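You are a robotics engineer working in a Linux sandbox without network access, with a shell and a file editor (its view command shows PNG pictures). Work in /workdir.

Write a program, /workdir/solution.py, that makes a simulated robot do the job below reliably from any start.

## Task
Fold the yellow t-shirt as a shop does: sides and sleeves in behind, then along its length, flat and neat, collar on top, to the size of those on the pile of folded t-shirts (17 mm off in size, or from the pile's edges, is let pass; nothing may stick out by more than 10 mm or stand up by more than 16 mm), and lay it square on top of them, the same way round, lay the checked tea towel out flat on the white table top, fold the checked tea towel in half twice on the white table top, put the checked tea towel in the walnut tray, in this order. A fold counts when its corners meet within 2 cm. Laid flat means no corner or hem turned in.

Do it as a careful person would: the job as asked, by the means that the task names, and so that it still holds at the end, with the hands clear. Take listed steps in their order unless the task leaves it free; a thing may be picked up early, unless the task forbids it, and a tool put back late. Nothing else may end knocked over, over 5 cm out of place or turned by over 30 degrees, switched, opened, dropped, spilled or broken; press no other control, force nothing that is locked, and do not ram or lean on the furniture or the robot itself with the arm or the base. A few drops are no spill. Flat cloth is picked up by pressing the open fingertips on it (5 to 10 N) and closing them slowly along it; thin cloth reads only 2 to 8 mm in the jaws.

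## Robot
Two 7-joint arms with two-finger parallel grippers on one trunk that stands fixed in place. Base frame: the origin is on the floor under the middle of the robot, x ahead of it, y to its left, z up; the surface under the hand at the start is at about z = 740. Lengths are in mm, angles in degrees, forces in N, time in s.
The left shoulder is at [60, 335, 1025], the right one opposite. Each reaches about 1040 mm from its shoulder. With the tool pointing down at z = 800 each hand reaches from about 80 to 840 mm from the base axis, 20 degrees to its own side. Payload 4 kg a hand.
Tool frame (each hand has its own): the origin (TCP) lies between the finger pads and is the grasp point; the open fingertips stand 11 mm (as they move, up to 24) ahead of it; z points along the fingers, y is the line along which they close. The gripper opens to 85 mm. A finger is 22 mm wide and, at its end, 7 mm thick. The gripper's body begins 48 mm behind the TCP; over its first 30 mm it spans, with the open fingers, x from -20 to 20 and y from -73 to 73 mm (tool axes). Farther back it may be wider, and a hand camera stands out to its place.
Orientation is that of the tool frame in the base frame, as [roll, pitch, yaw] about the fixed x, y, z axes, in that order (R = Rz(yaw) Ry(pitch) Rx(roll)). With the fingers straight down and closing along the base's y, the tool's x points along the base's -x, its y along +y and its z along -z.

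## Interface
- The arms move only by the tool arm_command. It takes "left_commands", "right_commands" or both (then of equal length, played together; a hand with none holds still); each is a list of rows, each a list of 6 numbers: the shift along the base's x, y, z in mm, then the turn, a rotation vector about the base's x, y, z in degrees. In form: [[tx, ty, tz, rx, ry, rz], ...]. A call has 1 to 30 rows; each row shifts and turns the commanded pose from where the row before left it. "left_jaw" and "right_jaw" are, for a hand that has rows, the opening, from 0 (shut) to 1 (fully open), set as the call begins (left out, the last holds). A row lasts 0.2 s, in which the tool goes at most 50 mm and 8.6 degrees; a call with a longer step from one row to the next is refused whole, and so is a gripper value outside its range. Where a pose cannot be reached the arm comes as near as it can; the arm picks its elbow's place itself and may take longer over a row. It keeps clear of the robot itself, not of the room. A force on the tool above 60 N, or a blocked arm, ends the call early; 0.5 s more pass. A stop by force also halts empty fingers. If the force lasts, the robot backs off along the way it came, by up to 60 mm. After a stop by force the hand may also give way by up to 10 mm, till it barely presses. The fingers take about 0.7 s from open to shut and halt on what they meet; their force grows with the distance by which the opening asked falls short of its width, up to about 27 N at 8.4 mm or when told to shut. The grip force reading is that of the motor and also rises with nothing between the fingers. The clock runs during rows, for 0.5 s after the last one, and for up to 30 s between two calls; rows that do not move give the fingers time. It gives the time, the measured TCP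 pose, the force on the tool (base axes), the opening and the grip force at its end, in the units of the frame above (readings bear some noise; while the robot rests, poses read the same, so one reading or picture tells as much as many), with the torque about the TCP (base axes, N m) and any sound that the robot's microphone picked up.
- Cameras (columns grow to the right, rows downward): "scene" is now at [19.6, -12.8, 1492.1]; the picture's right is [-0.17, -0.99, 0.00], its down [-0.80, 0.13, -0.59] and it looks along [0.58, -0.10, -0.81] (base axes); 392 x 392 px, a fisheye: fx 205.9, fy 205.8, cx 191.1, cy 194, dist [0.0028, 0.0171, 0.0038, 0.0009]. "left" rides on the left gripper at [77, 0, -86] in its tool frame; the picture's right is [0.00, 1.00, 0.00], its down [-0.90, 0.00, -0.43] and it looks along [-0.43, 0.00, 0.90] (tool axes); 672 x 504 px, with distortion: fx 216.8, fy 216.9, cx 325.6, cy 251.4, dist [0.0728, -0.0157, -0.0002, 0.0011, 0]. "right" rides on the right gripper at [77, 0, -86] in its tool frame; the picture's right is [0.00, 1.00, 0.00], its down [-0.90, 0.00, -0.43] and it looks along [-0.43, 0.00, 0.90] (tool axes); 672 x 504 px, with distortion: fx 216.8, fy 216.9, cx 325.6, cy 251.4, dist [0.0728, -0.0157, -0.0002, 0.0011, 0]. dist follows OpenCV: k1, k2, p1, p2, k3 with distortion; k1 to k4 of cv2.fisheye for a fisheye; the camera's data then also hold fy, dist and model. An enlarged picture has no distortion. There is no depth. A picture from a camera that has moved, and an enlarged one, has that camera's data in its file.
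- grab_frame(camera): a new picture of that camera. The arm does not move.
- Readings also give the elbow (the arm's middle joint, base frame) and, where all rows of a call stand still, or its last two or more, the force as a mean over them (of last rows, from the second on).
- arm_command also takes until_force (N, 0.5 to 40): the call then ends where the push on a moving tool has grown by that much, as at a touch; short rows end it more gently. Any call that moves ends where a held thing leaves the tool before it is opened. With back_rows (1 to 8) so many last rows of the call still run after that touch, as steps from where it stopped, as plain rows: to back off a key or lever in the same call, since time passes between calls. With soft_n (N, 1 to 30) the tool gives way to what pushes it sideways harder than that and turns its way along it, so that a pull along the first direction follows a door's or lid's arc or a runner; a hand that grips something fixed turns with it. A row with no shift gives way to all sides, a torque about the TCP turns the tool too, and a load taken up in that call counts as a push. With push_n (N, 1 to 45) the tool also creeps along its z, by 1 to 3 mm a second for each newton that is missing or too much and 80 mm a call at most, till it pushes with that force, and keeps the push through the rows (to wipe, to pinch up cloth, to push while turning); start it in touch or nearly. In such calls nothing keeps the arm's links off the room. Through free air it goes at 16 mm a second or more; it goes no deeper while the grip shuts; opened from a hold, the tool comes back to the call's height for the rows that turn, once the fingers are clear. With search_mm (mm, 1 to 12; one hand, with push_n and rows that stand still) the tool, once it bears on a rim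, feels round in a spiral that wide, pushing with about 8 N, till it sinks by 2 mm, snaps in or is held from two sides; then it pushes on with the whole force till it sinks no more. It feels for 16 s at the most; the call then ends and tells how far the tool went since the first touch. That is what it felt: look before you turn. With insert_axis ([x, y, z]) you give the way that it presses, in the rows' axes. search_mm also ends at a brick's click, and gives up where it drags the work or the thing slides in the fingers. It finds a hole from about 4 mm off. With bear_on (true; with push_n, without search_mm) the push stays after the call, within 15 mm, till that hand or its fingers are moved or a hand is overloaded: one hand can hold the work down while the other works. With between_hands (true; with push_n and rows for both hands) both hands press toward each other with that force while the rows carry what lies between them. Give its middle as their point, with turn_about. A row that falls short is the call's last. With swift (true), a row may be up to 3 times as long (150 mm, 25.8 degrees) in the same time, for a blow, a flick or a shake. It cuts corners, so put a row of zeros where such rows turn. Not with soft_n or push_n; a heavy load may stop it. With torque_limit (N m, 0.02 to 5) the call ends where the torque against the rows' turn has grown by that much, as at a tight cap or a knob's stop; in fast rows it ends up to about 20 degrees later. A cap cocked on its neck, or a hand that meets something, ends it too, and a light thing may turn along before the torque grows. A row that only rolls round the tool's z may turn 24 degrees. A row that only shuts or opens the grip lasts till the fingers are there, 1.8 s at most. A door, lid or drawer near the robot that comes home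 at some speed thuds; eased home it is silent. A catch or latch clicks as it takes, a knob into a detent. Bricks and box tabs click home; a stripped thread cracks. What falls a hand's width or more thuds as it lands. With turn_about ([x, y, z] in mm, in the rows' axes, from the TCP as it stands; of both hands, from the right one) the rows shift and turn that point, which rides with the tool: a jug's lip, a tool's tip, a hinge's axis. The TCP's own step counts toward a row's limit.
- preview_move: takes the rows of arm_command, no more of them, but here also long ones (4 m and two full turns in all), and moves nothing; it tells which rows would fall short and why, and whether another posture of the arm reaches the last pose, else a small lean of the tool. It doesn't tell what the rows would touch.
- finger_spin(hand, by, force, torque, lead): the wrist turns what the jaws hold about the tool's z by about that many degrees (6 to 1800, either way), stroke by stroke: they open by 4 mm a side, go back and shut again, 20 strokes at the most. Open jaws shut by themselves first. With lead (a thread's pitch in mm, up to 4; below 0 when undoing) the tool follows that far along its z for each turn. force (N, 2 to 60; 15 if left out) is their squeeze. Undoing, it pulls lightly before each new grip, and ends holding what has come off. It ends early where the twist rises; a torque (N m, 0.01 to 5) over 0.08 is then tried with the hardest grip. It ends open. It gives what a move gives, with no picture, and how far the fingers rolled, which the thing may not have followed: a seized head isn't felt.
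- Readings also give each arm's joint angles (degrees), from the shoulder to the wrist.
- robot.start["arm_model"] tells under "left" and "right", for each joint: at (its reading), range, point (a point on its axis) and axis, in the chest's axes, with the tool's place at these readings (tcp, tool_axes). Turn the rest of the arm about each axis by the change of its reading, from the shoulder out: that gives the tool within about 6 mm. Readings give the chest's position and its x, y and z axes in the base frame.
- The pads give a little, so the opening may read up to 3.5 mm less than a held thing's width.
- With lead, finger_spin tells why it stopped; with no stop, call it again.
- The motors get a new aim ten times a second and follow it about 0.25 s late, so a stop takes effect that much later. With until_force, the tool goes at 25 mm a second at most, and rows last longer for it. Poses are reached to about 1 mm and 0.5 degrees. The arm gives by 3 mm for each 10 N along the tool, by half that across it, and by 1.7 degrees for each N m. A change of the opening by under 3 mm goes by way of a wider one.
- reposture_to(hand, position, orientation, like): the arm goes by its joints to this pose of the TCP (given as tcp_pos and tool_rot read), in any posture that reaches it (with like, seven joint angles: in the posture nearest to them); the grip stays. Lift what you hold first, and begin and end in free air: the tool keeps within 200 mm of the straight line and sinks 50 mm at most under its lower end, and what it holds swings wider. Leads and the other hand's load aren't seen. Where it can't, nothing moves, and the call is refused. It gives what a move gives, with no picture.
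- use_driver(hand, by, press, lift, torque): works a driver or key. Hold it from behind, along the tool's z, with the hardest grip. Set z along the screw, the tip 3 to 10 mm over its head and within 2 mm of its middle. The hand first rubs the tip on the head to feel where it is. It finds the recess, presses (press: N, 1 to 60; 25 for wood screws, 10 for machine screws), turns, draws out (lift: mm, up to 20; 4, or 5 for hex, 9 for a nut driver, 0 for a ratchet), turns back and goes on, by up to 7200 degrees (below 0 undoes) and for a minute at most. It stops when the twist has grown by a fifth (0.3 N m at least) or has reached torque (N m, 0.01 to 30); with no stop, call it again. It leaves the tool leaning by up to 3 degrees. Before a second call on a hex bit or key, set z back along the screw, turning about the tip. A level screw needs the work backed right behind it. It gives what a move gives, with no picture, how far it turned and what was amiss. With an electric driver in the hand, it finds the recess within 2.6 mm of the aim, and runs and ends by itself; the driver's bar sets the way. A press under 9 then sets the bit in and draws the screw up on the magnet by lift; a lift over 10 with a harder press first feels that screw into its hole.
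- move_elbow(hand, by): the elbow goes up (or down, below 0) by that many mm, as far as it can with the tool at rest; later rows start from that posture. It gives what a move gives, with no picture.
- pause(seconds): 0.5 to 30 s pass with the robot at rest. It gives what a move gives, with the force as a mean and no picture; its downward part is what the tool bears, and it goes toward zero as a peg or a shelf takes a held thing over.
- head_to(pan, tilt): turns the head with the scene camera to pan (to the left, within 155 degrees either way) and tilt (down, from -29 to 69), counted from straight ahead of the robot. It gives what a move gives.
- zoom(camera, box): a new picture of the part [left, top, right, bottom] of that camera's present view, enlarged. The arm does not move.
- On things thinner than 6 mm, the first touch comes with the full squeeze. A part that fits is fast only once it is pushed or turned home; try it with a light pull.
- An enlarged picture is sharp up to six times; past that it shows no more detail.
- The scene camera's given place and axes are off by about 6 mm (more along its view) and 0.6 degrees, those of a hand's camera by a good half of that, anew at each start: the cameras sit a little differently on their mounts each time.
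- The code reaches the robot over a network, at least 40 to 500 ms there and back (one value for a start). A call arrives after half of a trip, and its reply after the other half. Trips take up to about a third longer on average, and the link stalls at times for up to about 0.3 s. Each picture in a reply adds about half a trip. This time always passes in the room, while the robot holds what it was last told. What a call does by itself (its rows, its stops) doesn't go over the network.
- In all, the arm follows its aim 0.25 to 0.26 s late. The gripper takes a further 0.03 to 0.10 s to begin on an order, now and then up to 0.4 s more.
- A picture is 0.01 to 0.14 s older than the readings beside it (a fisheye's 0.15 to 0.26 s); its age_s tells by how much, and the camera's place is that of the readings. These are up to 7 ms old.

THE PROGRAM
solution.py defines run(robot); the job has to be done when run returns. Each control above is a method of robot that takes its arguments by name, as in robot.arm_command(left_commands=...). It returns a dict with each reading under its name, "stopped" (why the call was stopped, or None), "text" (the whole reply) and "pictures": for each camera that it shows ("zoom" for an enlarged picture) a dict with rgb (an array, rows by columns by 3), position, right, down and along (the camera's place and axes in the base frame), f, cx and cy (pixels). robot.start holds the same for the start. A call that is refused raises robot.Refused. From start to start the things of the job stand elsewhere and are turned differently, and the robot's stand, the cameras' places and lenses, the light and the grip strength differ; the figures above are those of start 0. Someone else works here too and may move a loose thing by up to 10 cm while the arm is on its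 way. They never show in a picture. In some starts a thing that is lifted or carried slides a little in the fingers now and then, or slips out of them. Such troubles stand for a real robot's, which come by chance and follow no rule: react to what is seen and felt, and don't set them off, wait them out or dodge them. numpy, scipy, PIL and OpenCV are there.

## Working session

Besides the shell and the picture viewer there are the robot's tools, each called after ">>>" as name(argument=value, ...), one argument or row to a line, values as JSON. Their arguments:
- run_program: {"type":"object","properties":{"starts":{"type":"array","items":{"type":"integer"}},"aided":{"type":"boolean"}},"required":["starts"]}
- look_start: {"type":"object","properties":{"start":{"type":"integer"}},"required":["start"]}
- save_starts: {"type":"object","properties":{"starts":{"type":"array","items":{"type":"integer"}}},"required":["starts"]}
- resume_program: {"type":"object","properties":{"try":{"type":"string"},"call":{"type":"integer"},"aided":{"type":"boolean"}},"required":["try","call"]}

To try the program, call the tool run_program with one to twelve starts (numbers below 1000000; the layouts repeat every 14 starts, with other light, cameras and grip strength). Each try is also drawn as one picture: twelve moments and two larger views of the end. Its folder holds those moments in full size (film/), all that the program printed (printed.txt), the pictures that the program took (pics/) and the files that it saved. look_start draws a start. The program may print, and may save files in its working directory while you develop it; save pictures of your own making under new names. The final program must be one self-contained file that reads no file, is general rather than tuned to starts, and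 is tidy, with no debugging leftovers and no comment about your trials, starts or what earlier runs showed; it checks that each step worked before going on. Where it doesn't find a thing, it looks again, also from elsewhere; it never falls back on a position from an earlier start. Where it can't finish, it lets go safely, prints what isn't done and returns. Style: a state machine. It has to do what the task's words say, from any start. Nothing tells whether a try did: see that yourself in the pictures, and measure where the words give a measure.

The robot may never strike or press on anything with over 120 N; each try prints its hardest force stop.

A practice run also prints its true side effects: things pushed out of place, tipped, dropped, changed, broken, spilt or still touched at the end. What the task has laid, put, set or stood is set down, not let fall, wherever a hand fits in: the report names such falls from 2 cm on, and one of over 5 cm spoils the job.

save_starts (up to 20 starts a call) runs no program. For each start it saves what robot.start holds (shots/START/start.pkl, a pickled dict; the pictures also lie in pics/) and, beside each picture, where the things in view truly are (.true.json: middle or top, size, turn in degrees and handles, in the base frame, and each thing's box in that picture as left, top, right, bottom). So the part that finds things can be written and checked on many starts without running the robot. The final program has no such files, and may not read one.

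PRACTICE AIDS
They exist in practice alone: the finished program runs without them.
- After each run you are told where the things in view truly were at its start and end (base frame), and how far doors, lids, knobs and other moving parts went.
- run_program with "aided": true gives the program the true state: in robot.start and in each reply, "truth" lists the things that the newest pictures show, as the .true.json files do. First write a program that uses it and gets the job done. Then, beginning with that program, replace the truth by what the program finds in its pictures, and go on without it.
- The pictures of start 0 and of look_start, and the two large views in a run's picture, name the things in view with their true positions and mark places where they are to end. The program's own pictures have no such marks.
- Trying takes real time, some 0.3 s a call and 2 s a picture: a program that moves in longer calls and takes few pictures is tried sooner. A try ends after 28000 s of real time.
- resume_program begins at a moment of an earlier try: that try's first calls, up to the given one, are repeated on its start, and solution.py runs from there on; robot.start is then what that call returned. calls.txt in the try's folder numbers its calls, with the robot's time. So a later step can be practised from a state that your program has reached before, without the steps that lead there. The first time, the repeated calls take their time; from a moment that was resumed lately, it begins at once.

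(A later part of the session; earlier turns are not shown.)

>>> run_program(
  starts=[0,1,2,3,4,5,6,7,10,11,12,13],
  aided=true,
)

```text
start 0: the program ran to its end; ended at 309 s after 159 calls; force stops 0; side effects: none; picture: runs/006_start0/film.png
truly, at the start (base frame, mm): yellow t-shirt middle [770.0, 341.0, 773.0], its own corners (two of the hem, then the upper outer ends) [[714.0, 265.0, 742.0], [701.0, 441.0, 745.0], [769.0, 410.0, 741.0], [772.0, 320.0, 741.0]], the middle of its top edge [790.0, 405.0, 742.0], 18% lying open; checked tea towel middle [521.0, 357.0, 759.0], its own corners [[471.0, 359.0, 741.0], [431.0, 288.0, 762.0], [631.0, 350.0, 744.0], [615.0, 474.0, 741.0]], 22% lying open; white table top top [699.0, -40.0, 740.0], turned 90.0 degrees; linen tray top [647.0, -79.0, 746.0], turned 111.0 degrees; walnut tray middle [647.0, -79.0, 755.0], turned 111.0 degrees; nylon collar middle [424.0, 635.0, 745.0], turned -90.0 degrees; long brass spacer middle [569.0, 658.0, 773.0], turned -90.0 degrees; domed nut middle [359.0, 645.0, 751.0], turned -90.0 degrees; long brass spacer middle [569.0, 708.0, 773.0], turned -90.0 degrees; grind wheel middle [424.0, 710.0, 746.0], turned -90.0 degrees; iron bridge middle [489.0, 710.0, 748.0], turned -90.0 degrees
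truly, at the end (base frame, mm): yellow t-shirt middle [584.0, -418.0, 787.0], its own corners (two of the hem, then the upper outer ends) [[569.0, -467.0, 792.0], [551.0, -416.0, 788.0], [639.0, -300.0, 741.0], [477.0, -438.0, 741.0]], the middle of its top edge [545.0, -320.0, 742.0], 34% lying open; checked tea towel middle [521.0, 357.0, 759.0], its own corners [[471.0, 359.0, 741.0], [431.0, 288.0, 762.0], [631.0, 350.0, 744.0], [615.0, 474.0, 741.0]], 22% lying open; white table top top [699.0, -40.0, 740.0], turned 90.0 degrees; linen tray top [885.0, -408.0, 746.0], turned 97.0 degrees; domed nut middle [359.0, 645.0, 751.0], turned -90.0 degrees; nylon collar middle [424.0, 635.0, 745.0], turned -90.0 degrees; thumb nut middle [359.0, 710.0, 746.0], turned -90.0 degrees; grind wheel middle [424.0, 710.0, 746.0], turned -90.0 degrees; long brass spacer middle [569.0, 658.0, 773.0], turned -90.0 degrees; folded blue t-shirt middle [603.0, -457.0, 771.0], turned 28.0 degrees; iron bridge middle [489.0, 710.0, 748.0], turned -90.0 degrees; folded green t-shirt middle [609.0, -444.0, 750.0], turned 26.0 degrees; long brass spacer middle [569.0, 708.0, 773.0], turned -90.0 degrees; thumb nut middle [359.0, 770.0, 746.0], turned -90.0 degrees; coil spring middle [424.0, 780.0, 748.0], turned -90.0 degrees; burr spindle middle [569.0, 760.0, 820.0], turned -90.0 degrees

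start 1: the program ran to its end; ended at 303 s after 155 calls; force stops 0; side effects: none; picture: runs/006_start1/film.png
truly, at the start (base frame, mm): yellow t-shirt middle [789.0, 308.0, 773.0], its own corners (two of the hem, then the upper outer ends) [[760.0, 218.0, 742.0], [692.0, 381.0, 745.0], [766.0, 373.0, 741.0], [798.0, 288.0, 741.0]], the middle of its top edge [788.0, 375.0, 742.0], 18% lying open; checked tea towel middle [507.0, 318.0, 759.0], its own corners [[465.0, 317.0, 741.0], [415.0, 255.0, 761.0], [617.0, 293.0, 741.0], [547.0, 455.0, 741.0]], 21% lying open; white table top top [699.0, -40.0, 740.0], turned 90.0 degrees; linen tray top [789.0, -297.0, 746.0], turned -3.0 degrees; long brass spacer middle [569.0, 658.0, 773.0], turned -90.0 degrees; nylon collar middle [424.0, 635.0, 745.0], turned -90.0 degrees; long brass spacer middle [569.0, 708.0, 773.0], turned -90.0 degrees; domed nut middle [359.0, 645.0, 751.0], turned -90.0 degrees; pin block middle [569.0, 710.0, 752.0], turned -90.0 degrees; iron bridge middle [489.0, 710.0, 748.0], turned -90.0 degrees; burr spindle middle [569.0, 760.0, 820.0], turned -90.0 degrees; grind wheel middle [424.0, 710.0, 746.0], turned -90.0 degrees
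truly, at the end (base frame, mm): yellow t-shirt middle [468.0, -402.0, 800.0], its own corners (two of the hem, then the upper outer ends) [[395.0, -376.0, 783.0], [566.0, -348.0, 782.0], [518.0, -313.0, 789.0], [458.0, -342.0, 790.0]], the middle of its top edge [478.0, -338.0, 783.0], 30% lying open; checked tea towel middle [507.0, 318.0, 759.0], its own corners [[465.0, 317.0, 741.0], [415.0, 255.0, 761.0], [617.0, 293.0, 741.0], [547.0, 455.0, 741.0]], 21% lying open; white table top top [699.0, -40.0, 740.0], turned 90.0 degrees; linen tray top [784.0, -367.0, 746.0], turned -4.0 degrees; folded blue t-shirt middle [478.0, -412.0, 771.0], turned 4.0 degrees; domed nut middle [359.0, 645.0, 751.0], turned -90.0 degrees; nylon collar middle [424.0, 635.0, 745.0], turned -90.0 degrees; folded green t-shirt middle [483.0, -399.0, 750.0], turned 1.0 degrees; thumb nut middle [359.0, 710.0, 746.0], turned -90.0 degrees; grind wheel middle [424.0, 710.0, 746.0], turned -90.0 degrees; long brass spacer middle [569.0, 658.0, 773.0], turned -90.0 degrees; iron bridge middle [489.0, 710.0, 748.0], turned -90.0 degrees; long brass spacer middle [569.0, 708.0, 773.0], turned -90.0 degrees; thumb nut middle [359.0, 770.0, 746.0], turned -90.0 degrees; coil spring middle [424.0, 780.0, 748.0], turned -90.0 degrees; burr spindle middle [569.0, 760.0, 820.0], turned -90.0 degrees

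start 2: the program ran to its end; ended at 257 s after 161 calls; force stops 0; side effects: none; picture: runs/006_start2/film.png
truly, at the start (base frame, mm): yellow t-shirt middle [799.0, 521.0, 773.0], its own corners (two of the hem, then the upper outer ends) [[773.0, 430.0, 742.0], [699.0, 591.0, 745.0], [774.0, 585.0, 741.0], [808.0, 502.0, 741.0]], the middle of its top edge [796.0, 588.0, 742.0], 18% lying open; checked tea towel middle [511.0, 478.0, 761.0], its own corners [[471.0, 524.0, 741.0], [406.0, 459.0, 750.0], [619.0, 474.0, 741.0], [613.0, 565.0, 741.0]], 20% lying open; white table top top [699.0, 110.0, 740.0], turned 90.0 degrees; linen tray top [693.0, 42.0, 746.0], turned -161.0 degrees; walnut tray middle [693.0, 42.0, 755.0], turned -161.0 degrees
truly, at the end (base frame, mm): yellow t-shirt middle [577.0, -226.0, 783.0], its own corners (two of the hem, then the upper outer ends) [[533.0, -217.0, 783.0], [581.0, -243.0, 793.0], [677.0, -163.0, 743.0], [526.0, -154.0, 760.0]], the middle of its top edge [502.0, -102.0, 766.0], 36% lying open; checked tea towel middle [511.0, 478.0, 761.0], its own corners [[471.0, 524.0, 741.0], [406.0, 459.0, 750.0], [619.0, 474.0, 741.0], [613.0, 565.0, 741.0]], 20% lying open; white table top top [699.0, 110.0, 740.0], turned 90.0 degrees; linen tray top [860.0, -272.0, 746.0], turned -86.0 degrees; nylon collar middle [424.0, 785.0, 745.0], turned -90.0 degrees; domed nut middle [359.0, 795.0, 751.0], turned -90.0 degrees; folded blue t-shirt middle [586.0, -284.0, 771.0], turned 14.0 degrees; folded green t-shirt middle [584.0, -270.0, 750.0], turned 11.0 degrees; long brass spacer middle [569.0, 808.0, 773.0], turned -90.0 degrees; thumb nut middle [359.0, 860.0, 746.0], turned -90.0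 degrees; grind wheel middle [424.0, 860.0, 746.0], turned -90.0 degrees; iron bridge middle [489.0, 860.0, 748.0], turned -90.0 degrees; long brass spacer middle [569.0, 858.0, 773.0], turned -90.0 degrees

start 3: the program ran to its end; ended at 237 s after 152 calls; force stops 0; side effects: none; picture: runs/006_start3/film.png
truly, at the start (base frame, mm): yellow t-shirt middle [796.0, 297.0, 773.0], its own corners (two of the hem, then the upper outer ends) [[748.0, 216.0, 742.0], [717.0, 390.0, 745.0], [787.0, 366.0, 741.0], [800.0, 276.0, 741.0]], the middle of its top edge [810.0, 363.0, 742.0], 18% lying open; checked tea towel middle [495.0, 273.0, 762.0], its own corners [[461.0, 291.0, 741.0], [395.0, 241.0, 761.0], [588.0, 250.0, 741.0], [592.0, 361.0, 741.0]], 19% lying open; white table top top [699.0, -90.0, 740.0], turned 90.0 degrees; linen tray top [769.0, -449.0, 746.0], turned -178.0 degrees; folded blue t-shirt middle [492.0, -458.0, 771.0], turned 4.0 degrees; folded green t-shirt middle [497.0, -444.0, 750.0], turned 1.0 degrees; nylon collar middle [424.0, 585.0, 745.0], turned -90.0 degrees; domed nut middle [359.0, 595.0, 751.0], turned -90.0 degrees; long brass spacer middle [569.0, 608.0, 773.0], turned -90.0 degrees
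truly, at the end (base frame, mm): yellow t-shirt middle [502.0, -441.0, 794.0], its own corners (two of the hem, then the upper outer ends) [[386.0, -357.0, 746.0], [553.0, -363.0, 790.0], [515.0, -431.0, 791.0], [497.0, -401.0, 787.0]], the middle of its top edge [508.0, -335.0, 770.0], 29% lying open; checked tea towel middle [488.0, 336.0, 758.0], its own corners [[443.0, 341.0, 741.0], [379.0, 290.0, 762.0], [582.0, 291.0, 741.0], [611.0, 409.0, 741.0]], 21% lying open; white table top top [699.0, -90.0, 740.0], turned 90.0 degrees; linen tray top [769.0, -449.0, 746.0], turned -178.0 degrees; domed nut middle [359.0, 595.0, 751.0], turned -90.0 degrees; folded blue t-shirt middle [492.0, -458.0, 771.0], turned 4.0 degrees; nylon collar middle [424.0, 585.0, 745.0], turned -90.0 degrees; folded green t-shirt middle [497.0, -444.0, 750.0], turned 1.0 degrees; thumb nut middle [359.0, 660.0, 746.0], turned -90.0 degrees; grind wheel middle [424.0, 660.0, 746.0], turned -90.0 degrees; long brass spacer middle [569.0, 608.0, 773.0], turned -90.0 degrees; iron bridge middle [489.0, 660.0, 748.0], turned -90.0 degrees; thumb nut middle [359.0, 720.0, 746.0], turned -90.0 degrees; long brass spacer middle [569.0, 658.0, 773.0], turned -90.0 degrees; coil spring middle [424.0, 730.0, 748.0], turned -90.0 degrees; burr spindle middle [569.0, 710.0, 820.0], turned -90.0 degrees

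start 4: the program ran to its end; ended at 26 s after 18 calls; force stops 0; side effects: none; picture: runs/006_start4/film.png
truly, at the start (base frame, mm): yellow t-shirt middle [786.0, 136.0, 773.0], its own corners (two of the hem, then the upper outer ends) [[733.0, 57.0, 742.0], [713.0, 233.0, 745.0], [782.0, 204.0, 741.0], [788.0, 114.0, 741.0]], the middle of its top edge [803.0, 201.0, 742.0], 18% lying open; checked tea towel middle [478.0, 133.0, 760.0], its own corners [[434.0, 178.0, 741.0], [358.0, 125.0, 756.0], [552.0, 71.0, 741.0], [599.0, 195.0, 741.0]], 21% lying open; white table top top [699.0, -190.0, 740.0], turned 90.0 degrees; linen tray top [726.0, -250.0, 746.0], turned -151.0 degrees; long brass spacer middle [569.0, 508.0, 773.0], turned -90.0 degrees; nylon collar middle [424.0, 485.0, 745.0], turned -90.0 degrees; domed nut middle [359.0, 495.0, 751.0], turned -90.0 degrees; long brass spacer middle [569.0, 558.0, 773.0], turned -90.0 degrees; burr spindle middle [569.0, 610.0, 820.0], turned -90.0 degrees; iron bridge middle [489.0, 560.0, 748.0], turned -90.0 degrees; pin block middle [569.0, 560.0, 752.0], turned -90.0 degrees; grind wheel middle [424.0, 560.0, 746.0], turned -90.0 degrees
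truly, at the end (base frame, mm): yellow t-shirt middle [786.0, 136.0, 773.0], its own corners (two of the hem, then the upper outer ends) [[733.0, 57.0, 742.0], [713.0, 233.0, 745.0], [782.0, 204.0, 741.0], [788.0, 114.0, 741.0]], the middle of its top edge [803.0, 201.0, 742.0], 18% lying open; checked tea towel middle [478.0, 133.0, 760.0], its own corners [[434.0, 178.0, 741.0], [358.0, 125.0, 756.0], [552.0, 71.0, 741.0], [599.0, 195.0, 741.0]], 21% lying open; white table top top [699.0, -190.0, 740.0], turned 90.0 degrees; linen tray top [726.0, -250.0, 746.0], turned -151.0 degrees; domed nut middle [359.0, 495.0, 751.0], turned -90.0 degrees; thumb nut middle [359.0, 560.0, 746.0], turned -90.0 degrees; nylon collar middle [424.0, 485.0, 745.0], turned -90.0 degrees; grind wheel middle [424.0, 560.0, 746.0], turned -90.0 degrees; thumb nut middle [359.0, 620.0, 746.0], turned -90.0 degrees; coil spring middle [424.0, 630.0, 748.0], turned -90.0 degrees; iron bridge middle [489.0, 560.0, 748.0], turned -90.0 degrees; folded blue t-shirt middle [540.0, -580.0, 771.0], turned 14.0 degrees; burr spindle middle [569.0, 610.0, 820.0], turned -90.0 degrees; long brass spacer middle [569.0, 508.0, 773.0], turned -90.0 degrees; long brass spacer middle [569.0, 558.0, 773.0], turned -90.0 degrees; folded green t-shirt middle [538.0, -567.0, 750.0], turned 11.0 degrees
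<run_path>.Setback: the pile is not in view

start 5: the program ran to its end; ended at 244 s after 160 calls; force stops 0; side effects: none; picture: runs/006_start5/film.png
truly, at the start (base frame, mm): yellow t-shirt middle [809.0, 328.0, 773.0], its own corners (two of the hem, then the upper outer ends) [[732.0, 273.0, 742.0], [773.0, 444.0, 745.0], [828.0, 394.0, 741.0], [804.0, 307.0, 741.0]], the middle of its top edge [848.0, 383.0, 742.0], 18% lying open; checked tea towel middle [486.0, 344.0, 762.0], its own corners [[451.0, 363.0, 741.0], [388.0, 308.0, 766.0], [594.0, 322.0, 741.0], [571.0, 429.0, 741.0]], 19% lying open; white table top top [699.0, -40.0, 740.0], turned 90.0 degrees; linen tray top [580.0, -39.0, 746.0], turned -69.0 degrees; walnut tray middle [580.0, -39.0, 755.0], turned -69.0 degrees; nylon collar middle [424.0, 635.0, 745.0], turned -90.0 degrees; domed nut middle [359.0, 645.0, 751.0], turned -90.0 degrees
truly, at the end (base frame, mm): yellow t-shirt middle [580.0, -338.0, 797.0], its own corners (two of the hem, then the upper outer ends) [[526.0, -306.0, 793.0], [651.0, -310.0, 783.0], [642.0, -228.0, 741.0], [486.0, -264.0, 761.0]], the middle of its top edge [578.0, -326.0, 783.0], 30% lying open; checked tea towel middle [486.0, 344.0, 762.0], its own corners [[451.0, 363.0, 741.0], [388.0, 308.0, 766.0], [594.0, 322.0, 741.0], [571.0, 429.0, 741.0]], 19% lying open; white table top top [699.0, -40.0, 740.0], turned 90.0 degrees; linen tray top [862.0, -371.0, 746.0], turned -83.0 degrees; domed nut middle [359.0, 645.0, 751.0], turned -90.0 degrees; nylon collar middle [424.0, 635.0, 745.0], turned -90.0 degrees; thumb nut middle [359.0, 710.0, 746.0], turned -90.0 degrees; grind wheel middle [424.0, 710.0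, 746.0], turned -90.0 degrees; long brass spacer middle [569.0, 658.0, 773.0], turned -90.0 degrees; iron bridge middle [489.0, 710.0, 748.0], turned -90.0 degrees; folded blue t-shirt middle [581.0, -371.0, 771.0], turned -2.0 degrees; long brass spacer middle [569.0, 708.0, 773.0], turned -90.0 degrees; thumb nut middle [359.0, 770.0, 746.0], turned -90.0 degrees; folded green t-shirt middle [592.0, -361.0, 750.0], turned -5.0 degrees; coil spring middle [424.0, 780.0, 748.0], turned -90.0 degrees; burr spindle middle [569.0, 760.0, 820.0], turned -90.0 degrees

start 6: the program ran to its end; ended at 177 s after 121 calls; force stops 0; side effects: none; picture: runs/006_start6/film.png
truly, at the start (base frame, mm): yellow t-shirt middle [794.0, 323.0, 773.0], its own corners (two of the hem, then the upper outer ends) [[740.0, 244.0, 742.0], [721.0, 420.0, 745.0], [789.0, 391.0, 741.0], [796.0, 301.0, 741.0]], the middle of its top edge [811.0, 388.0, 742.0], 18% lying open; checked tea towel middle [484.0, 241.0, 759.0], its own corners [[447.0, 248.0, 741.0], [401.0, 181.0, 762.0], [587.0, 233.0, 741.0], [574.0, 331.0, 741.0]], 20% lying open; white table top top [699.0, -90.0, 740.0], turned 90.0 degrees; linen tray top [738.0, -183.0, 746.0], turned 23.0 degrees; long brass spacer middle [569.0, 608.0, 773.0], turned -90.0 degrees; nylon collar middle [424.0, 585.0, 745.0], turned -90.0 degrees; domed nut middle [359.0, 595.0, 751.0], turned -90.0 degrees; long brass spacer middle [569.0, 658.0, 773.0], turned -90.0 degrees; iron bridge middle [489.0, 660.0, 748.0], turned -90.0 degrees; burr spindle middle [569.0, 710.0, 820.0], turned -90.0 degrees; pin block middle [569.0, 660.0, 752.0], turned -90.0 degrees; grind wheel middle [424.0, 660.0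, 746.0], turned -90.0 degrees; walnut tray middle [738.0, -183.0, 755.0], turned 23.0 degrees
truly, at the end (base frame, mm): yellow t-shirt middle [612.0, -84.0, 755.0], its own corners (two of the hem, then the upper outer ends) [[431.0, -84.0, 749.0], [605.0, -100.0, 742.0], [644.0, -138.0, 741.0], [612.0, -124.0, 741.0]], the middle of its top edge [765.0, -110.0, 742.0], 31% lying open; checked tea towel middle [484.0, 300.0, 756.0], its own corners [[442.0, 249.0, 741.0], [404.0, 177.0, 762.0], [592.0, 291.0, 741.0], [575.0, 422.0, 741.0]], 27% lying open; white table top top [699.0, -90.0, 740.0], turned 90.0 degrees; linen tray top [845.0, -371.0, 746.0], turned -7.0 degrees; domed nut middle [359.0, 595.0, 751.0], turned -90.0 degrees; nylon collar middle [424.0, 585.0, 745.0], turned -90.0 degrees; folded blue t-shirt middle [523.0, -525.0, 771.0], turned -13.0 degrees; thumb nut middle [359.0, 660.0, 746.0], turned -90.0 degrees; folded green t-shirt middle [535.0, -517.0, 750.0], turned -16.0 degrees; grind wheel middle [424.0, 660.0, 746.0], turned -90.0 degrees; iron bridge middle [489.0, 660.0, 748.0], turned -90.0 degrees; long brass spacer middle [569.0, 608.0, 773.0], turned -90.0 degrees; thumb nut middle [359.0, 720.0, 746.0], turned -90.0 degrees; long brass spacer middle [569.0, 658.0, 773.0], turned -90.0 degrees; coil spring middle [424.0, 730.0, 748.0], turned -90.0 degrees; burr spindle middle [569.0, 710.0, 820.0], turned -90.0 degrees

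start 7: the program ran to its end; ended at 268 s after 151 calls; force stops 0; side effects: none; picture: runs/006_start7/film.png
truly, at the start (base frame, mm): yellow t-shirt middle [778.0, 440.0, 773.0], its own corners (two of the hem, then the upper outer ends) [[727.0, 360.0, 742.0], [703.0, 535.0, 745.0], [773.0, 508.0, 741.0], [782.0, 419.0, 741.0]], the middle of its top edge [795.0, 505.0, 742.0], 19% lying open; checked tea towel middle [536.0, 351.0, 763.0], its own corners [[489.0, 358.0, 741.0], [454.0, 304.0, 774.0], [639.0, 329.0, 741.0], [611.0, 456.0, 743.0]], 20% lying open; white table top top [699.0, 10.0, 740.0], turned 90.0 degrees; linen tray top [788.0, -356.0, 746.0], turned 76.0 degrees; folded blue t-shirt middle [511.0, -268.0, 771.0], turned -2.0 degrees; folded green t-shirt middle [522.0, -258.0, 750.0], turned -5.0 degrees
truly, at the end (base frame, mm): yellow t-shirt middle [544.0, 112.0, 751.0], its own corners (two of the hem, then the upper outer ends) [[581.0, 34.0, 742.0], [587.0, 183.0, 755.0], [478.0, 328.0, 745.0], [494.0, 18.0, 741.0]], the middle of its top edge [369.0, 110.0, 742.0], 53% lying open; checked tea towel middle [484.0, 466.0, 756.0], its own corners [[429.0, 474.0, 741.0], [402.0, 431.0, 774.0], [620.0, 373.0, 741.0], [572.0, 559.0, 744.0]], 26% lying open; white table top top [699.0, 10.0, 740.0], turned 90.0 degrees; linen tray top [788.0, -356.0, 746.0], turned 76.0 degrees; domed nut middle [359.0, 695.0, 751.0], turned -90.0 degrees; nylon collar middle [424.0, 685.0, 745.0], turned -90.0 degrees; thumb nut middle [359.0, 760.0, 746.0], turned -90.0 degrees; grind wheel middle [424.0, 760.0, 746.0], turned -90.0 degrees; long brass spacer middle [569.0, 708.0, 773.0], turned -90.0 degrees;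 iron bridge middle [489.0, 760.0, 748.0], turned -90.0 degrees; folded blue t-shirt middle [511.0, -268.0, 771.0], turned -2.0 degrees; long brass spacer middle [569.0, 758.0, 773.0], turned -90.0 degrees; folded green t-shirt middle [522.0, -258.0, 750.0], turned -5.0 degrees; thumb nut middle [359.0, 820.0, 746.0], turned -90.0 degrees; pin block middle [569.0, 760.0, 752.0], turned -90.0 degrees; burr spindle middle [569.0, 810.0, 820.0], turned -90.0 degrees

start 10: the program ran to its end; ended at 181 s after 107 calls; force stops 0; side effects: child tee is still touched; picture: runs/006_start10/film.png
truly, at the start (base frame, mm): yellow t-shirt middle [787.0, 184.0, 773.0], its own corners (two of the hem, then the upper outer ends) [[732.0, 106.0, 742.0], [716.0, 282.0, 745.0], [784.0, 252.0, 741.0], [789.0, 162.0, 741.0]], the middle of its top edge [806.0, 248.0, 742.0], 19% lying open; checked tea towel middle [515.0, 209.0, 759.0], its own corners [[477.0, 230.0, 741.0], [399.0, 187.0, 755.0], [622.0, 153.0, 741.0], [654.0, 277.0, 741.0]], 23% lying open; white table top top [699.0, -190.0, 740.0], turned 90.0 degrees; linen tray top [558.0, -193.0, 746.0], turned 8.0 degrees; walnut tray middle [558.0, -193.0, 755.0], turned 8.0 degrees; long brass spacer middle [569.0, 508.0, 773.0], turned -90.0 degrees; nylon collar middle [424.0, 485.0, 745.0], turned -90.0 degrees; domed nut middle [359.0, 495.0, 751.0], turned -90.0 degrees; long brass spacer middle [569.0, 558.0, 773.0], turned -90.0 degrees; iron bridge middle [489.0, 560.0, 748.0], turned -90.0 degrees
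truly, at the end (base frame, mm): yellow t-shirt middle [539.0, -54.0, 749.0], its own corners (two of the hem, then the upper outer ends) [[745.0, -119.0, 753.0], [740.0, 68.0, 742.0], [498.0, 112.0, 754.0], [429.0, -96.0, 741.0]], the middle of its top edge [465.0, -73.0, 750.0], 59% lying open; checked tea towel middle [483.0, 295.0, 755.0], its own corners [[436.0, 315.0, 741.0], [361.0, 268.0, 757.0], [620.0, 194.0, 741.0], [635.0, 313.0, 741.0]], 27% lying open; white table top top [699.0, -190.0, 740.0], turned 90.0 degrees; linen tray top [843.0, -427.0, 746.0], turned 7.0 degrees; walnut tray middle [843.0, -427.0, 755.0], turned 7.0 degrees; folded green t-shirt middle [560.0, -540.0, 750.0], turned 19.0 degrees; folded blue t-shirt middle [557.0, -553.0, 771.0], turned 22.0 degrees
<run_path>.Setback: a hand fell short of its path

start 11: the program ran to its end; ended at 239 s after 146 calls; force stops 0; side effects: none; picture: runs/006_start11/film.png
truly, at the start (base frame, mm): yellow t-shirt middle [773.0, 509.0, 773.0], its own corners (two of the hem, then the upper outer ends) [[725.0, 428.0, 742.0], [695.0, 602.0, 745.0], [765.0, 577.0, 741.0], [777.0, 488.0, 741.0]], the middle of its top edge [787.0, 575.0, 742.0], 18% lying open; checked tea towel middle [486.0, 433.0, 760.0], its own corners [[441.0, 463.0, 741.0], [382.0, 403.0, 765.0], [561.0, 391.0, 741.0], [590.0, 528.0, 741.0]], 23% lying open; white table top top [699.0, 110.0, 740.0], turned 90.0 degrees; linen tray top [739.0, -219.0, 746.0], turned 90.0 degrees; folded blue t-shirt middle [475.0, -215.0, 771.0], turned 2.0 degrees; folded green t-shirt middle [481.0, -204.0, 750.0], turned 0.0 degrees
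truly, at the end (base frame, mm): yellow t-shirt middle [454.0, -161.0, 790.0], its own corners (two of the hem, then the upper outer ends) [[453.0, -135.0, 790.0], [493.0, -142.0, 783.0], [538.0, -43.0, 741.0], [420.0, -100.0, 756.0]], the middle of its top edge [445.0, -78.0, 749.0], 28% lying open; checked tea towel middle [482.0, 496.0, 757.0], its own corners [[424.0, 509.0, 741.0], [371.0, 435.0, 755.0], [553.0, 474.0, 741.0], [601.0, 578.0, 741.0]], 25% lying open; white table top top [699.0, 110.0, 740.0], turned 90.0 degrees; linen tray top [739.0, -219.0, 746.0], turned 90.0 degrees; nylon collar middle [424.0, 785.0, 745.0], turned -90.0 degrees; domed nut middle [359.0, 795.0, 751.0], turned -90.0 degrees; folded blue t-shirt middle [475.0, -215.0, 771.0], turned 2.0 degrees; folded green t-shirt middle [481.0, -204.0, 750.0], turned 0.0 degrees; long brass spacer middle [569.0, 808.0, 773.0], turned -90.0 degrees; thumb nut middle [359.0, 860.0, 746.0], turned -90.0 degrees; grind wheel middle [424.0, 860.0, 746.0], turned -90.0 degrees; iron bridge middle [489.0, 860.0, 748.0], turned -90.0 degrees; long brass spacer middle [569.0, 858.0, 773.0], turned -90.0 degrees

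start 12: the program ran to its end; ended at 267 s after 154 calls; force stops 0; side effects: none; picture: runs/006_start12/film.png
truly, at the start (base frame, mm): yellow t-shirt middle [780.0, 293.0, 773.0], its own corners (two of the hem, then the upper outer ends) [[734.0, 210.0, 742.0], [698.0, 383.0, 745.0], [769.0, 360.0, 741.0], [785.0, 272.0, 741.0]], the middle of its top edge [792.0, 359.0, 742.0], 19% lying open; checked tea towel middle [496.0, 272.0, 759.0], its own corners [[451.0, 271.0, 741.0], [400.0, 203.0, 761.0], [622.0, 287.0, 741.0], [526.0, 396.0, 741.0]], 22% lying open; white table top top [699.0, -90.0, 740.0], turned 90.0 degrees; linen tray top [755.0, -424.0, 746.0], turned -100.0 degrees; long brass spacer middle [569.0, 608.0, 773.0], turned -90.0 degrees; nylon collar middle [424.0, 585.0, 745.0], turned -90.0 degrees; domed nut middle [359.0, 595.0, 751.0], turned -90.0 degrees
truly, at the end (base frame, mm): yellow t-shirt middle [482.0, -463.0, 799.0], its own corners (two of the hem, then the upper outer ends) [[407.0, -403.0, 783.0], [528.0, -390.0, 783.0], [460.0, -433.0, 813.0], [477.0, -374.0, 782.0]], the middle of its top edge [498.0, -360.0, 759.0], 25% lying open; checked tea towel middle [492.0, 311.0, 758.0], its own corners [[447.0, 270.0, 741.0], [396.0, 203.0, 760.0], [614.0, 334.0, 741.0], [500.0, 450.0, 741.0]], 25% lying open; white table top top [699.0, -90.0, 740.0], turned 90.0 degrees; linen tray top [755.0, -424.0, 746.0], turned -100.0 degrees; folded blue t-shirt middle [488.0, -487.0, 771.0], turned 3.0 degrees; domed nut middle [359.0, 595.0, 751.0], turned -90.0 degrees; nylon collar middle [424.0, 585.0, 745.0], turned -90.0 degrees; folded green t-shirt middle [493.0, -474.0, 750.0], turned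 1.0 degrees; thumb nut middle [359.0, 660.0, 746.0], turned -90.0 degrees; grind wheel middle [424.0, 660.0, 746.0], turned -90.0 degrees; long brass spacer middle [569.0, 608.0, 773.0], turned -90.0 degrees; iron bridge middle [489.0, 660.0, 748.0], turned -90.0 degrees; thumb nut middle [359.0, 720.0, 746.0], turned -90.0 degrees; long brass spacer middle [569.0, 658.0, 773.0], turned -90.0 degrees; coil spring middle [424.0, 730.0, 748.0], turned -90.0 degrees; burr spindle middle [569.0, 710.0, 820.0], turned -90.0 degrees

start 13: the program ran to its end; ended at 36 s after 20 calls; force stops 0; side effects: linen tray is still touched; picture: runs/006_start13/film.png
truly, at the start (base frame, mm): yellow t-shirt middle [793.0, 504.0, 773.0], its own corners (two of the hem, then the upper outer ends) [[744.0, 423.0, 742.0], [715.0, 597.0, 745.0], [786.0, 572.0, 741.0], [797.0, 483.0, 741.0]], the middle of its top edge [808.0, 570.0, 742.0], 18% lying open; checked tea towel middle [517.0, 422.0, 762.0], its own corners [[471.0, 445.0, 741.0], [419.0, 394.0, 769.0], [626.0, 414.0, 741.0], [596.0, 528.0, 742.0]], 20% lying open; white table top top [699.0, 110.0, 740.0], turned 90.0 degrees; linen tray top [640.0, 115.0, 746.0], turned -35.0 degrees; walnut tray middle [640.0, 115.0, 755.0], turned -35.0 degrees
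truly, at the end (base frame, mm): yellow t-shirt middle [793.0, 504.0, 773.0], its own corners (two of the hem, then the upper outer ends) [[744.0, 423.0, 742.0], [715.0, 597.0, 745.0], [786.0, 572.0, 741.0], [797.0, 483.0, 741.0]], the middle of its top edge [808.0, 570.0, 742.0], 18% lying open; checked tea towel middle [517.0, 422.0, 762.0], its own corners [[471.0, 445.0, 741.0], [419.0, 394.0, 769.0], [626.0, 414.0, 741.0], [596.0, 528.0, 742.0]], 20% lying open; white table top top [699.0, 110.0, 740.0], turned 90.0 degrees; linen tray top [659.0, 105.0, 746.0], turned -35.0 degrees; walnut tray middle [659.0, 105.0, 755.0], turned -35.0 degrees; nylon collar middle [424.0, 785.0, 745.0], turned -90.0 degrees; domed nut middle [359.0, 795.0, 751.0], turned -90.0 degrees; long brass spacer middle [569.0, 808.0, 773.0], turned -90.0 degrees; thumb nut middle [359.0, 860.0, 746.0], turned -90.0 degrees; grind wheel middle [424.0, 860.0, 746.0], turned -90.0 degrees; iron bridge middle [489.0, 860.0, 748.0], turned -90.0 degrees; long brass spacer middle [569.0, 858.0, 773.0], turned -90.0 degrees
<run_path>.Setback: the right hand is empty
```

```bash
cd /workdir && for s in 0 1 2 3 4 5 6 7 10 11 12 13; do echo "== $s"; grep -hE "VARIANT|SETBACK|FIT|STRIP|SPAN|Setback|ZONE" runs/006_start$s/log.txt | cut -c1-200; done; ls runs/006_start0 | grep '^v.*jpg'; cat mont.py
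```

```text
== 0
ZONE [697, 0] table [697, -40] [690, 1188] pile [602, -454] 119.5 [224, 182] tray [647, -85] 111.6 [260, 193]
VARIANT ('F', 1, 0, 'hang', 'x')
SPAN 296
SPAN 228
FIT [766, -33] 175 [np.float64(0.86), np.float64(0.87), np.float64(0.97), np.float64(0.0), np.float64(0.0)] True
STRIP widths [175, 261] box [377, 262] [593, -15] 181
STRIP widths [207, 348] box [307, 349] [529, -45] 184
== 1
ZONE [697, 0] table [697, -41] [690, 1186] pile [478, -411] 94.9 [223, 183] tray [787, -298] 176.7 [268, 196]
VARIANT ('H', 90, 0, 'hang', 'x')
SPAN 291
SPAN 391
FIT [392, 0] 5 [np.float64(0.01), np.float64(0.71), np.float64(0.82), np.float64(0.08), np.float64(0.48)] False
STRIP widths [201, 178] box [413, 198] [617, 27] 8
STRIP widths [200, 202] box [241, 202] [710, 44] 0
== 2
ZONE [697, 125] table [697, 110] [690, 1188] pile [584, -278] 104.5 [223, 182] tray [693, 42] 19.5 [265, 195]
VARIANT ('F', 0, 30, 'tow', 'bite')
SPAN 279
SPAN 222
FIT [754, 82] 171 [np.float64(0.54), np.float64(0.03), np.float64(0.69), np.float64(0.0), np.float64(0.0)] True
STRIP widths [155, 249] box [369, 263] [572, 115] 166
STRIP widths [194, 250] box [310, 264] [514, 132] 165
== 3
ZONE [697, 0] table [697, -89] [690, 1186] pile [492, -455] 95.0 [222, 182] tray [768, -448] 2.1 [267, 193]
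VARIANT ('S', 90, 0, 'tow', 'bite')
SPAN 290
SPAN 397
FIT [435, 9] 3 [np.float64(0.82), np.float64(0.86), np.float64(0.79), np.float64(0.0), np.float64(0.0)] False
STRIP widths [227, 184] box [415, 230] [632, 2] 6
STRIP widths [222, 242] box [241, 242] [508, -12] 192
== 4
    raise Setback("the pile is not in view")
<run_path>.Setback: the pile is not in view
== 5
ZONE [697, 15] table [697, -38] [690, 1188] pile [581, -370] 88.7 [221, 183] tray [582, -47] 111.7 [252, 192]
VARIANT ('H', 90, 30, 'hang', 'bite')
SPAN 288
SPAN 358
FIT [418, -14] 5 [np.float64(0.16), np.float64(0.74), np.float64(0.63), np.float64(0.0), np.float64(0.0)] False
STRIP widths [252, 185] box [411, 268] [631, -18] 5
STRIP widths [242, 247] box [249, 269] [747, -11] 8
== 6
ZONE [697, 0] table [697, -89] [690, 1186] pile [523, -523] 77.7 [222, 184] tray [737, -184] 22.9 [267, 192]
VARIANT ('S', 90, 30, 'tow', 'x')
SETBACK stopped in row 10 (left hand): the held thing left the tool; the commanded pose is now the measured one
SETBACK no way to reach that
FIT [596, -151] 74 [np.float64(0.71), np.float64(0.06), np.float64(0.0), np.float64(0.0), np.float64(0.0)] False
SETBACK no way to reach that
SETBACK no way to reach that
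STRIP widths [379, 279] box [339, 289] [602, -97] 37
SETBACK the left hand is empty
STRIP widths [179, 121] box [363, 227] [594, -99] 199
SETBACK no way to reach that
== 7
ZONE [697, 115] table [697, 10] [690, 1188] pile [511, -268] 88.8 [222, 183] tray [786, -356] 75.8 [272, 192]
VARIANT ('F', 0, 0, 'hang', 'bite')
SPAN 291
SPAN 223
FIT [766, 112] -180 [np.float64(0.9), np.float64(0.71), np.float64(0.79), np.float64(0.0), np.float64(0.0)] True
STRIP widths [171, 268] box [372, 279] [588, 104] -184
STRIP widths [195, 363] box [332, 370] [533, 138] -189
SETBACK the right hand is empty
== 10
ZONE [697, -55] table [697, -186] [690, 1184] pile [556, -549] 113.4 [223, 181] tray [556, -193] 7.7 [267, 194]
VARIANT ('F', 0, 30, 'tow', 'y')
SPAN 293
SPAN 223
FIT [761, -57] -179 [np.float64(0.69), np.float64(0.06), np.float64(0.73), np.float64(0.0), np.float64(0.0)] True
SETBACK a hand fell short of its path
    raise Setback(reply["stopped"] or "a hand fell short of its path")
<run_path>.Setback: a hand fell short of its path
    raise Setback(reply["stopped"] or "a hand fell short of its path")
<run_path>.Setback: a hand fell short of its path
== 11
ZONE [695, 170] table [695, 110] [690, 1188] pile [475, -215] 93.6 [223, 183] tray [737, -219] 90.2 [270, 192]
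VARIANT ('F', 1, 30, 'hang', 'y')
SPAN 299
SPAN 225
FIT [762, 145] 176 [np.float64(0.8), np.float64(0.87), np.float64(0.97), np.float64(0.0), np.float64(0.0)] True
SETBACK no way to reach that
STRIP widths [242, 285] box [382, 308] [591, 193] 171
STRIP widths [241, 312] box [311, 324] [534, 203] 159
== 12
ZONE [697, 0] table [697, -89] [690, 1186] pile [489, -485] 94.7 [223, 182] tray [754, -424] 80.2 [269, 193]
VARIANT ('S', 0, 45, 'tow', 'y')
SPAN 297
SPAN 380
FIT [420, -20] 6 [np.float64(0.36), np.float64(0.8), np.float64(0.67), np.float64(0.0), np.float64(0.01)] False
SETBACK the right hand is empty
STRIP widths [223, 144] box [411, 242] [625, 10] 2
STRIP widths [239, 203] box [262, 277] [445, -16] 174
== 13
ZONE [697, 85] table [697, 108] [690, 1184] pile [573, -301] 93.9 [222, 182] tray [649, 109] 145.0 [240, 188]
    raise Setback(f"the {hand} hand is empty")
<run_path>.Setback: the right hand is empty
v01_shirt_31.jpg
v02_shirt_44.jpg
v03_hang_54.jpg
v04_shirt_64.jpg
v05_hang_74.jpg
v06_shirt_84.jpg
v07_held_93.jpg
v08_shirt_102.jpg
v09_held_110.jpg
v10_shirt_117.jpg
v11_top_119.jpg
v12_held_128.jpg
v13_shirt_135.jpg
v14_top_137.jpg
v15_held_146.jpg
v16_held_148.jpg
v17_shirt_156.jpg
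v18_top_158.jpg
import sys,cv2,numpy as np
def mont(files,out,cols=3,h=None,label=True):
    ims=[cv2.imread(f) if isinstance(f,str) else f for f in files]
    H=h or max(i.shape[0] for i in ims)
    ims=[cv2.resize(i,(int(i.shape[1]*H/i.shape[0]),H),interpolation=cv2.INTER_AREA if i.shape[0]>H else cv2.INTER_CUBIC) for i in ims]
    if label:
        for f,i in zip(files,ims):
            if isinstance(f,str):
                p=f.split('/'); t=(p[1][:16]+' ' if len(p)>2 else '')+p[-1][:-4]
                cv2.putText(i,t,(3,14),0,0.45,(0,0,0),3); cv2.putText(i,t,(3,14),0,0.45,(0,255,0),1)
    rows=[np.hstack(ims[i:i+cols]) for i in range(0,len(ims),cols)]
    W=max(r.shape[1] for r in rows)
    cv2.imwrite(out,np.vstack([np.pad(r,((0,0),(0,W-r.shape[1]),(0,0))) for r in rows]))
if __name__=='__main__':
    mont(sys.argv[3:],'viz/m.jpg',int(sys.argv[1]),int(sys.argv[2]) or None)
```

```bash
cd /workdir && python3 mont.py 6 320 runs/006_start0/v*.jpg && cp viz/m.jpg viz/m0.jpg && python3 mont.py 6 320 runs/006_start1/v*.jpg && cp viz/m.jpg viz/m1.jpg
```

```text
(no output)
```

View /workdir/viz/m0.jpg

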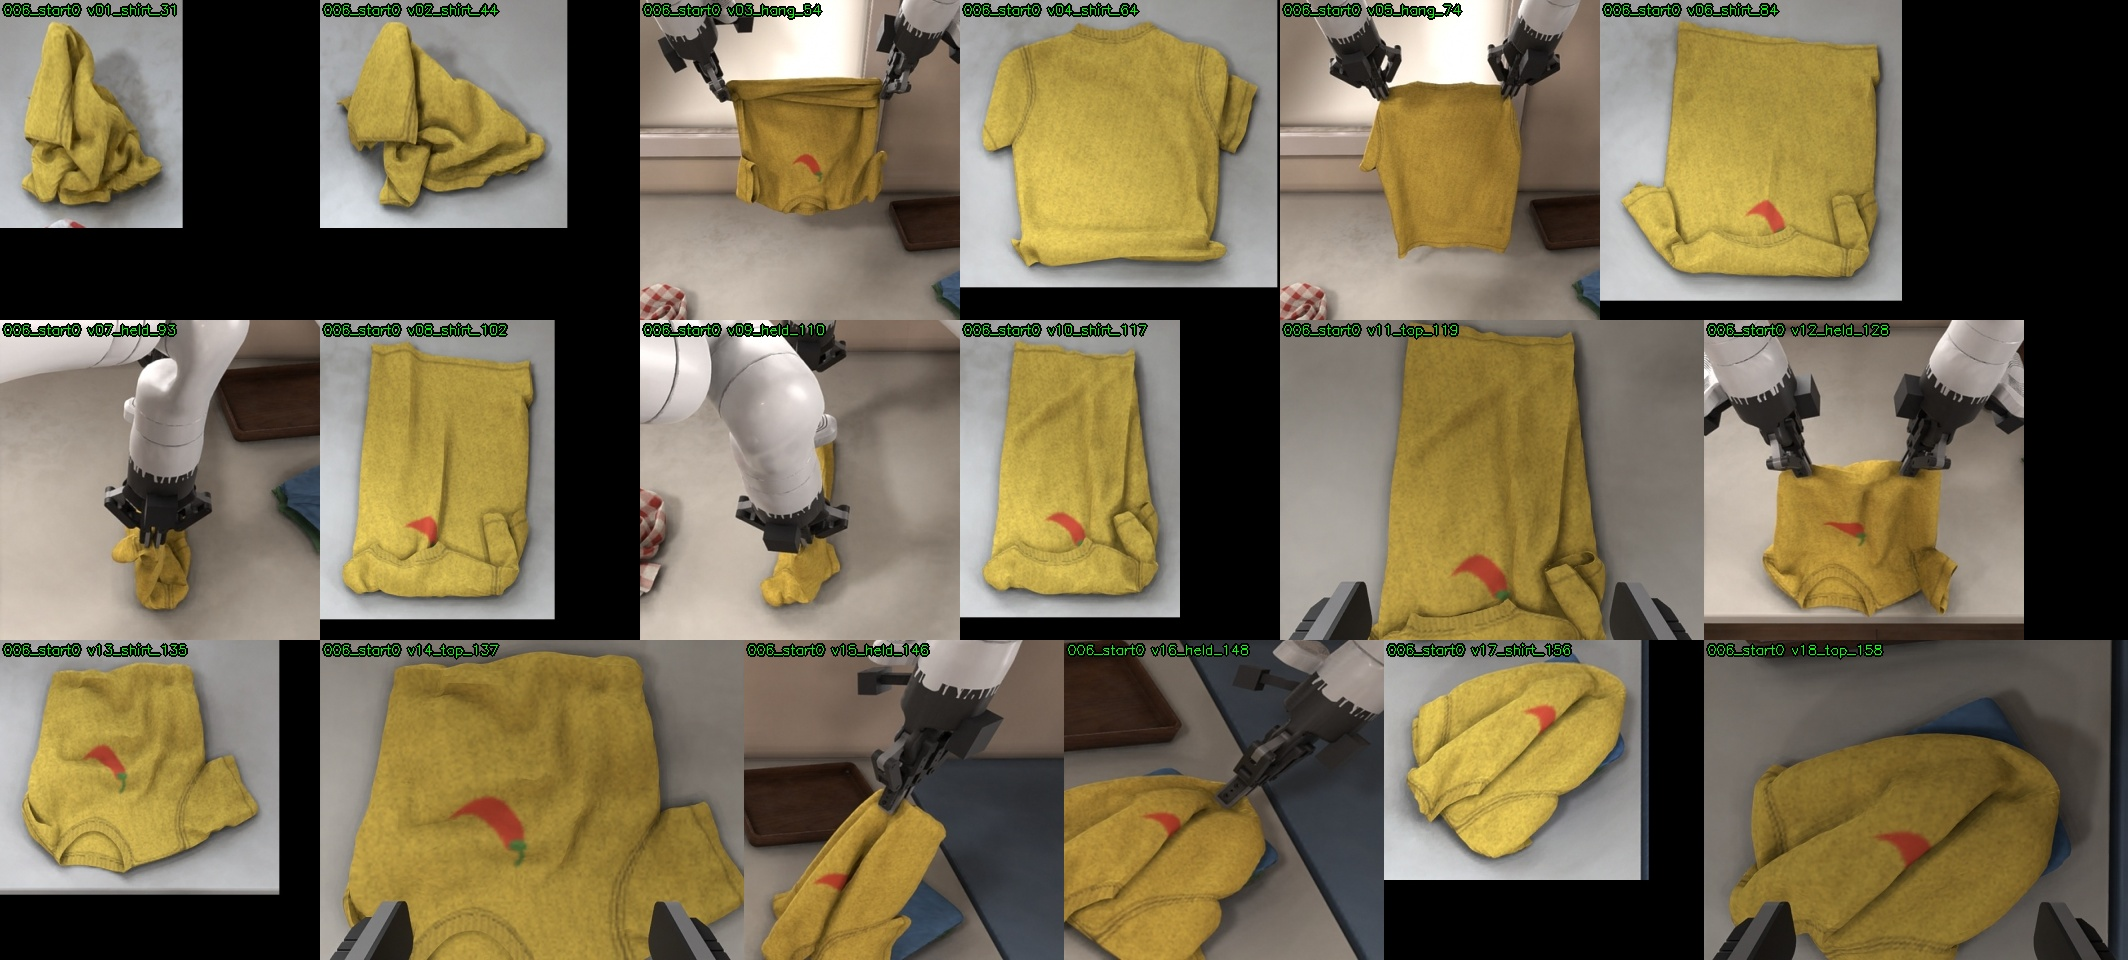

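View /workdir/viz/m1.jpg

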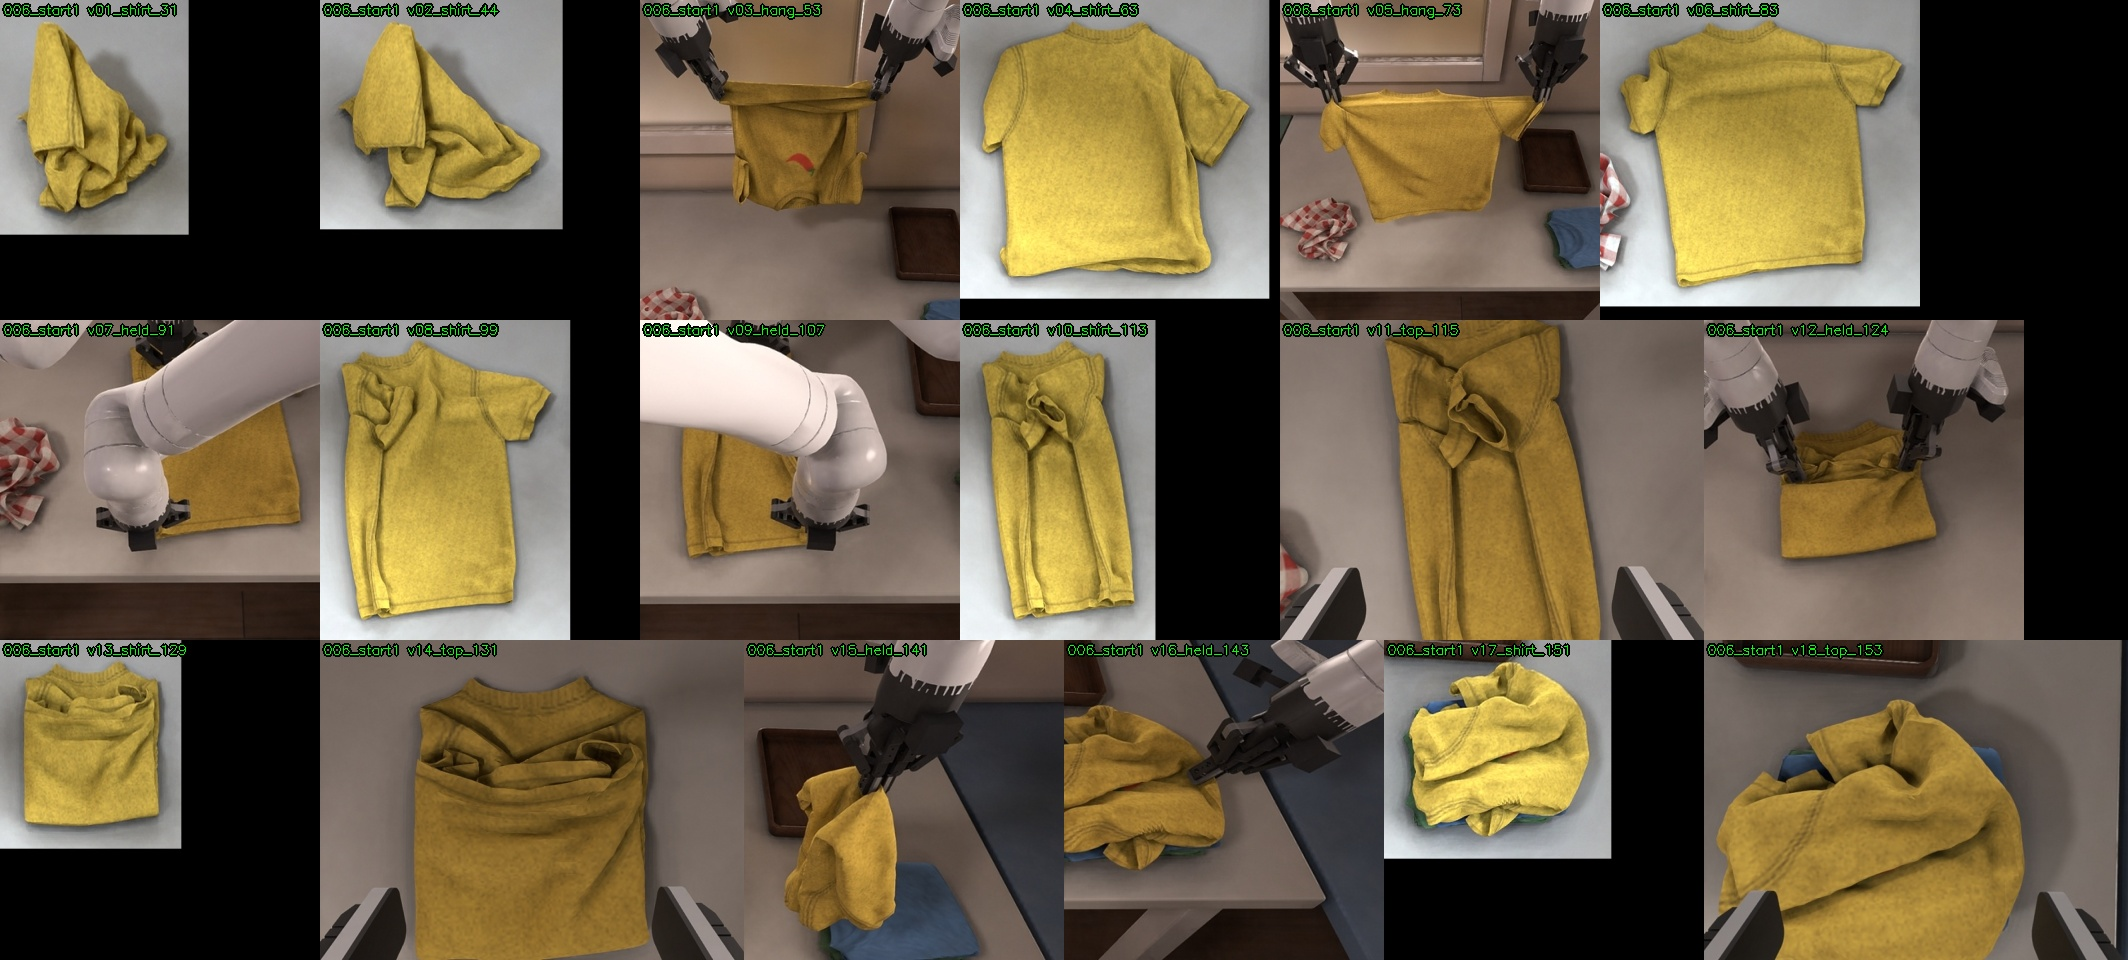

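```bash
cd /workdir && python3 mont.py 8 250 $(for s in 2 3 5 ; do ls runs/006_start$s/v*.jpg | tail -16; done) && cp viz/m.jpg viz/m0.jpg && python3 mont.py 8 250 $(for s in 12 7 11; do ls runs/006_start$s/v*.jpg | tail -16; done)  && cp viz/m.jpg viz/m1.jpg
```

```text
(no output)
```

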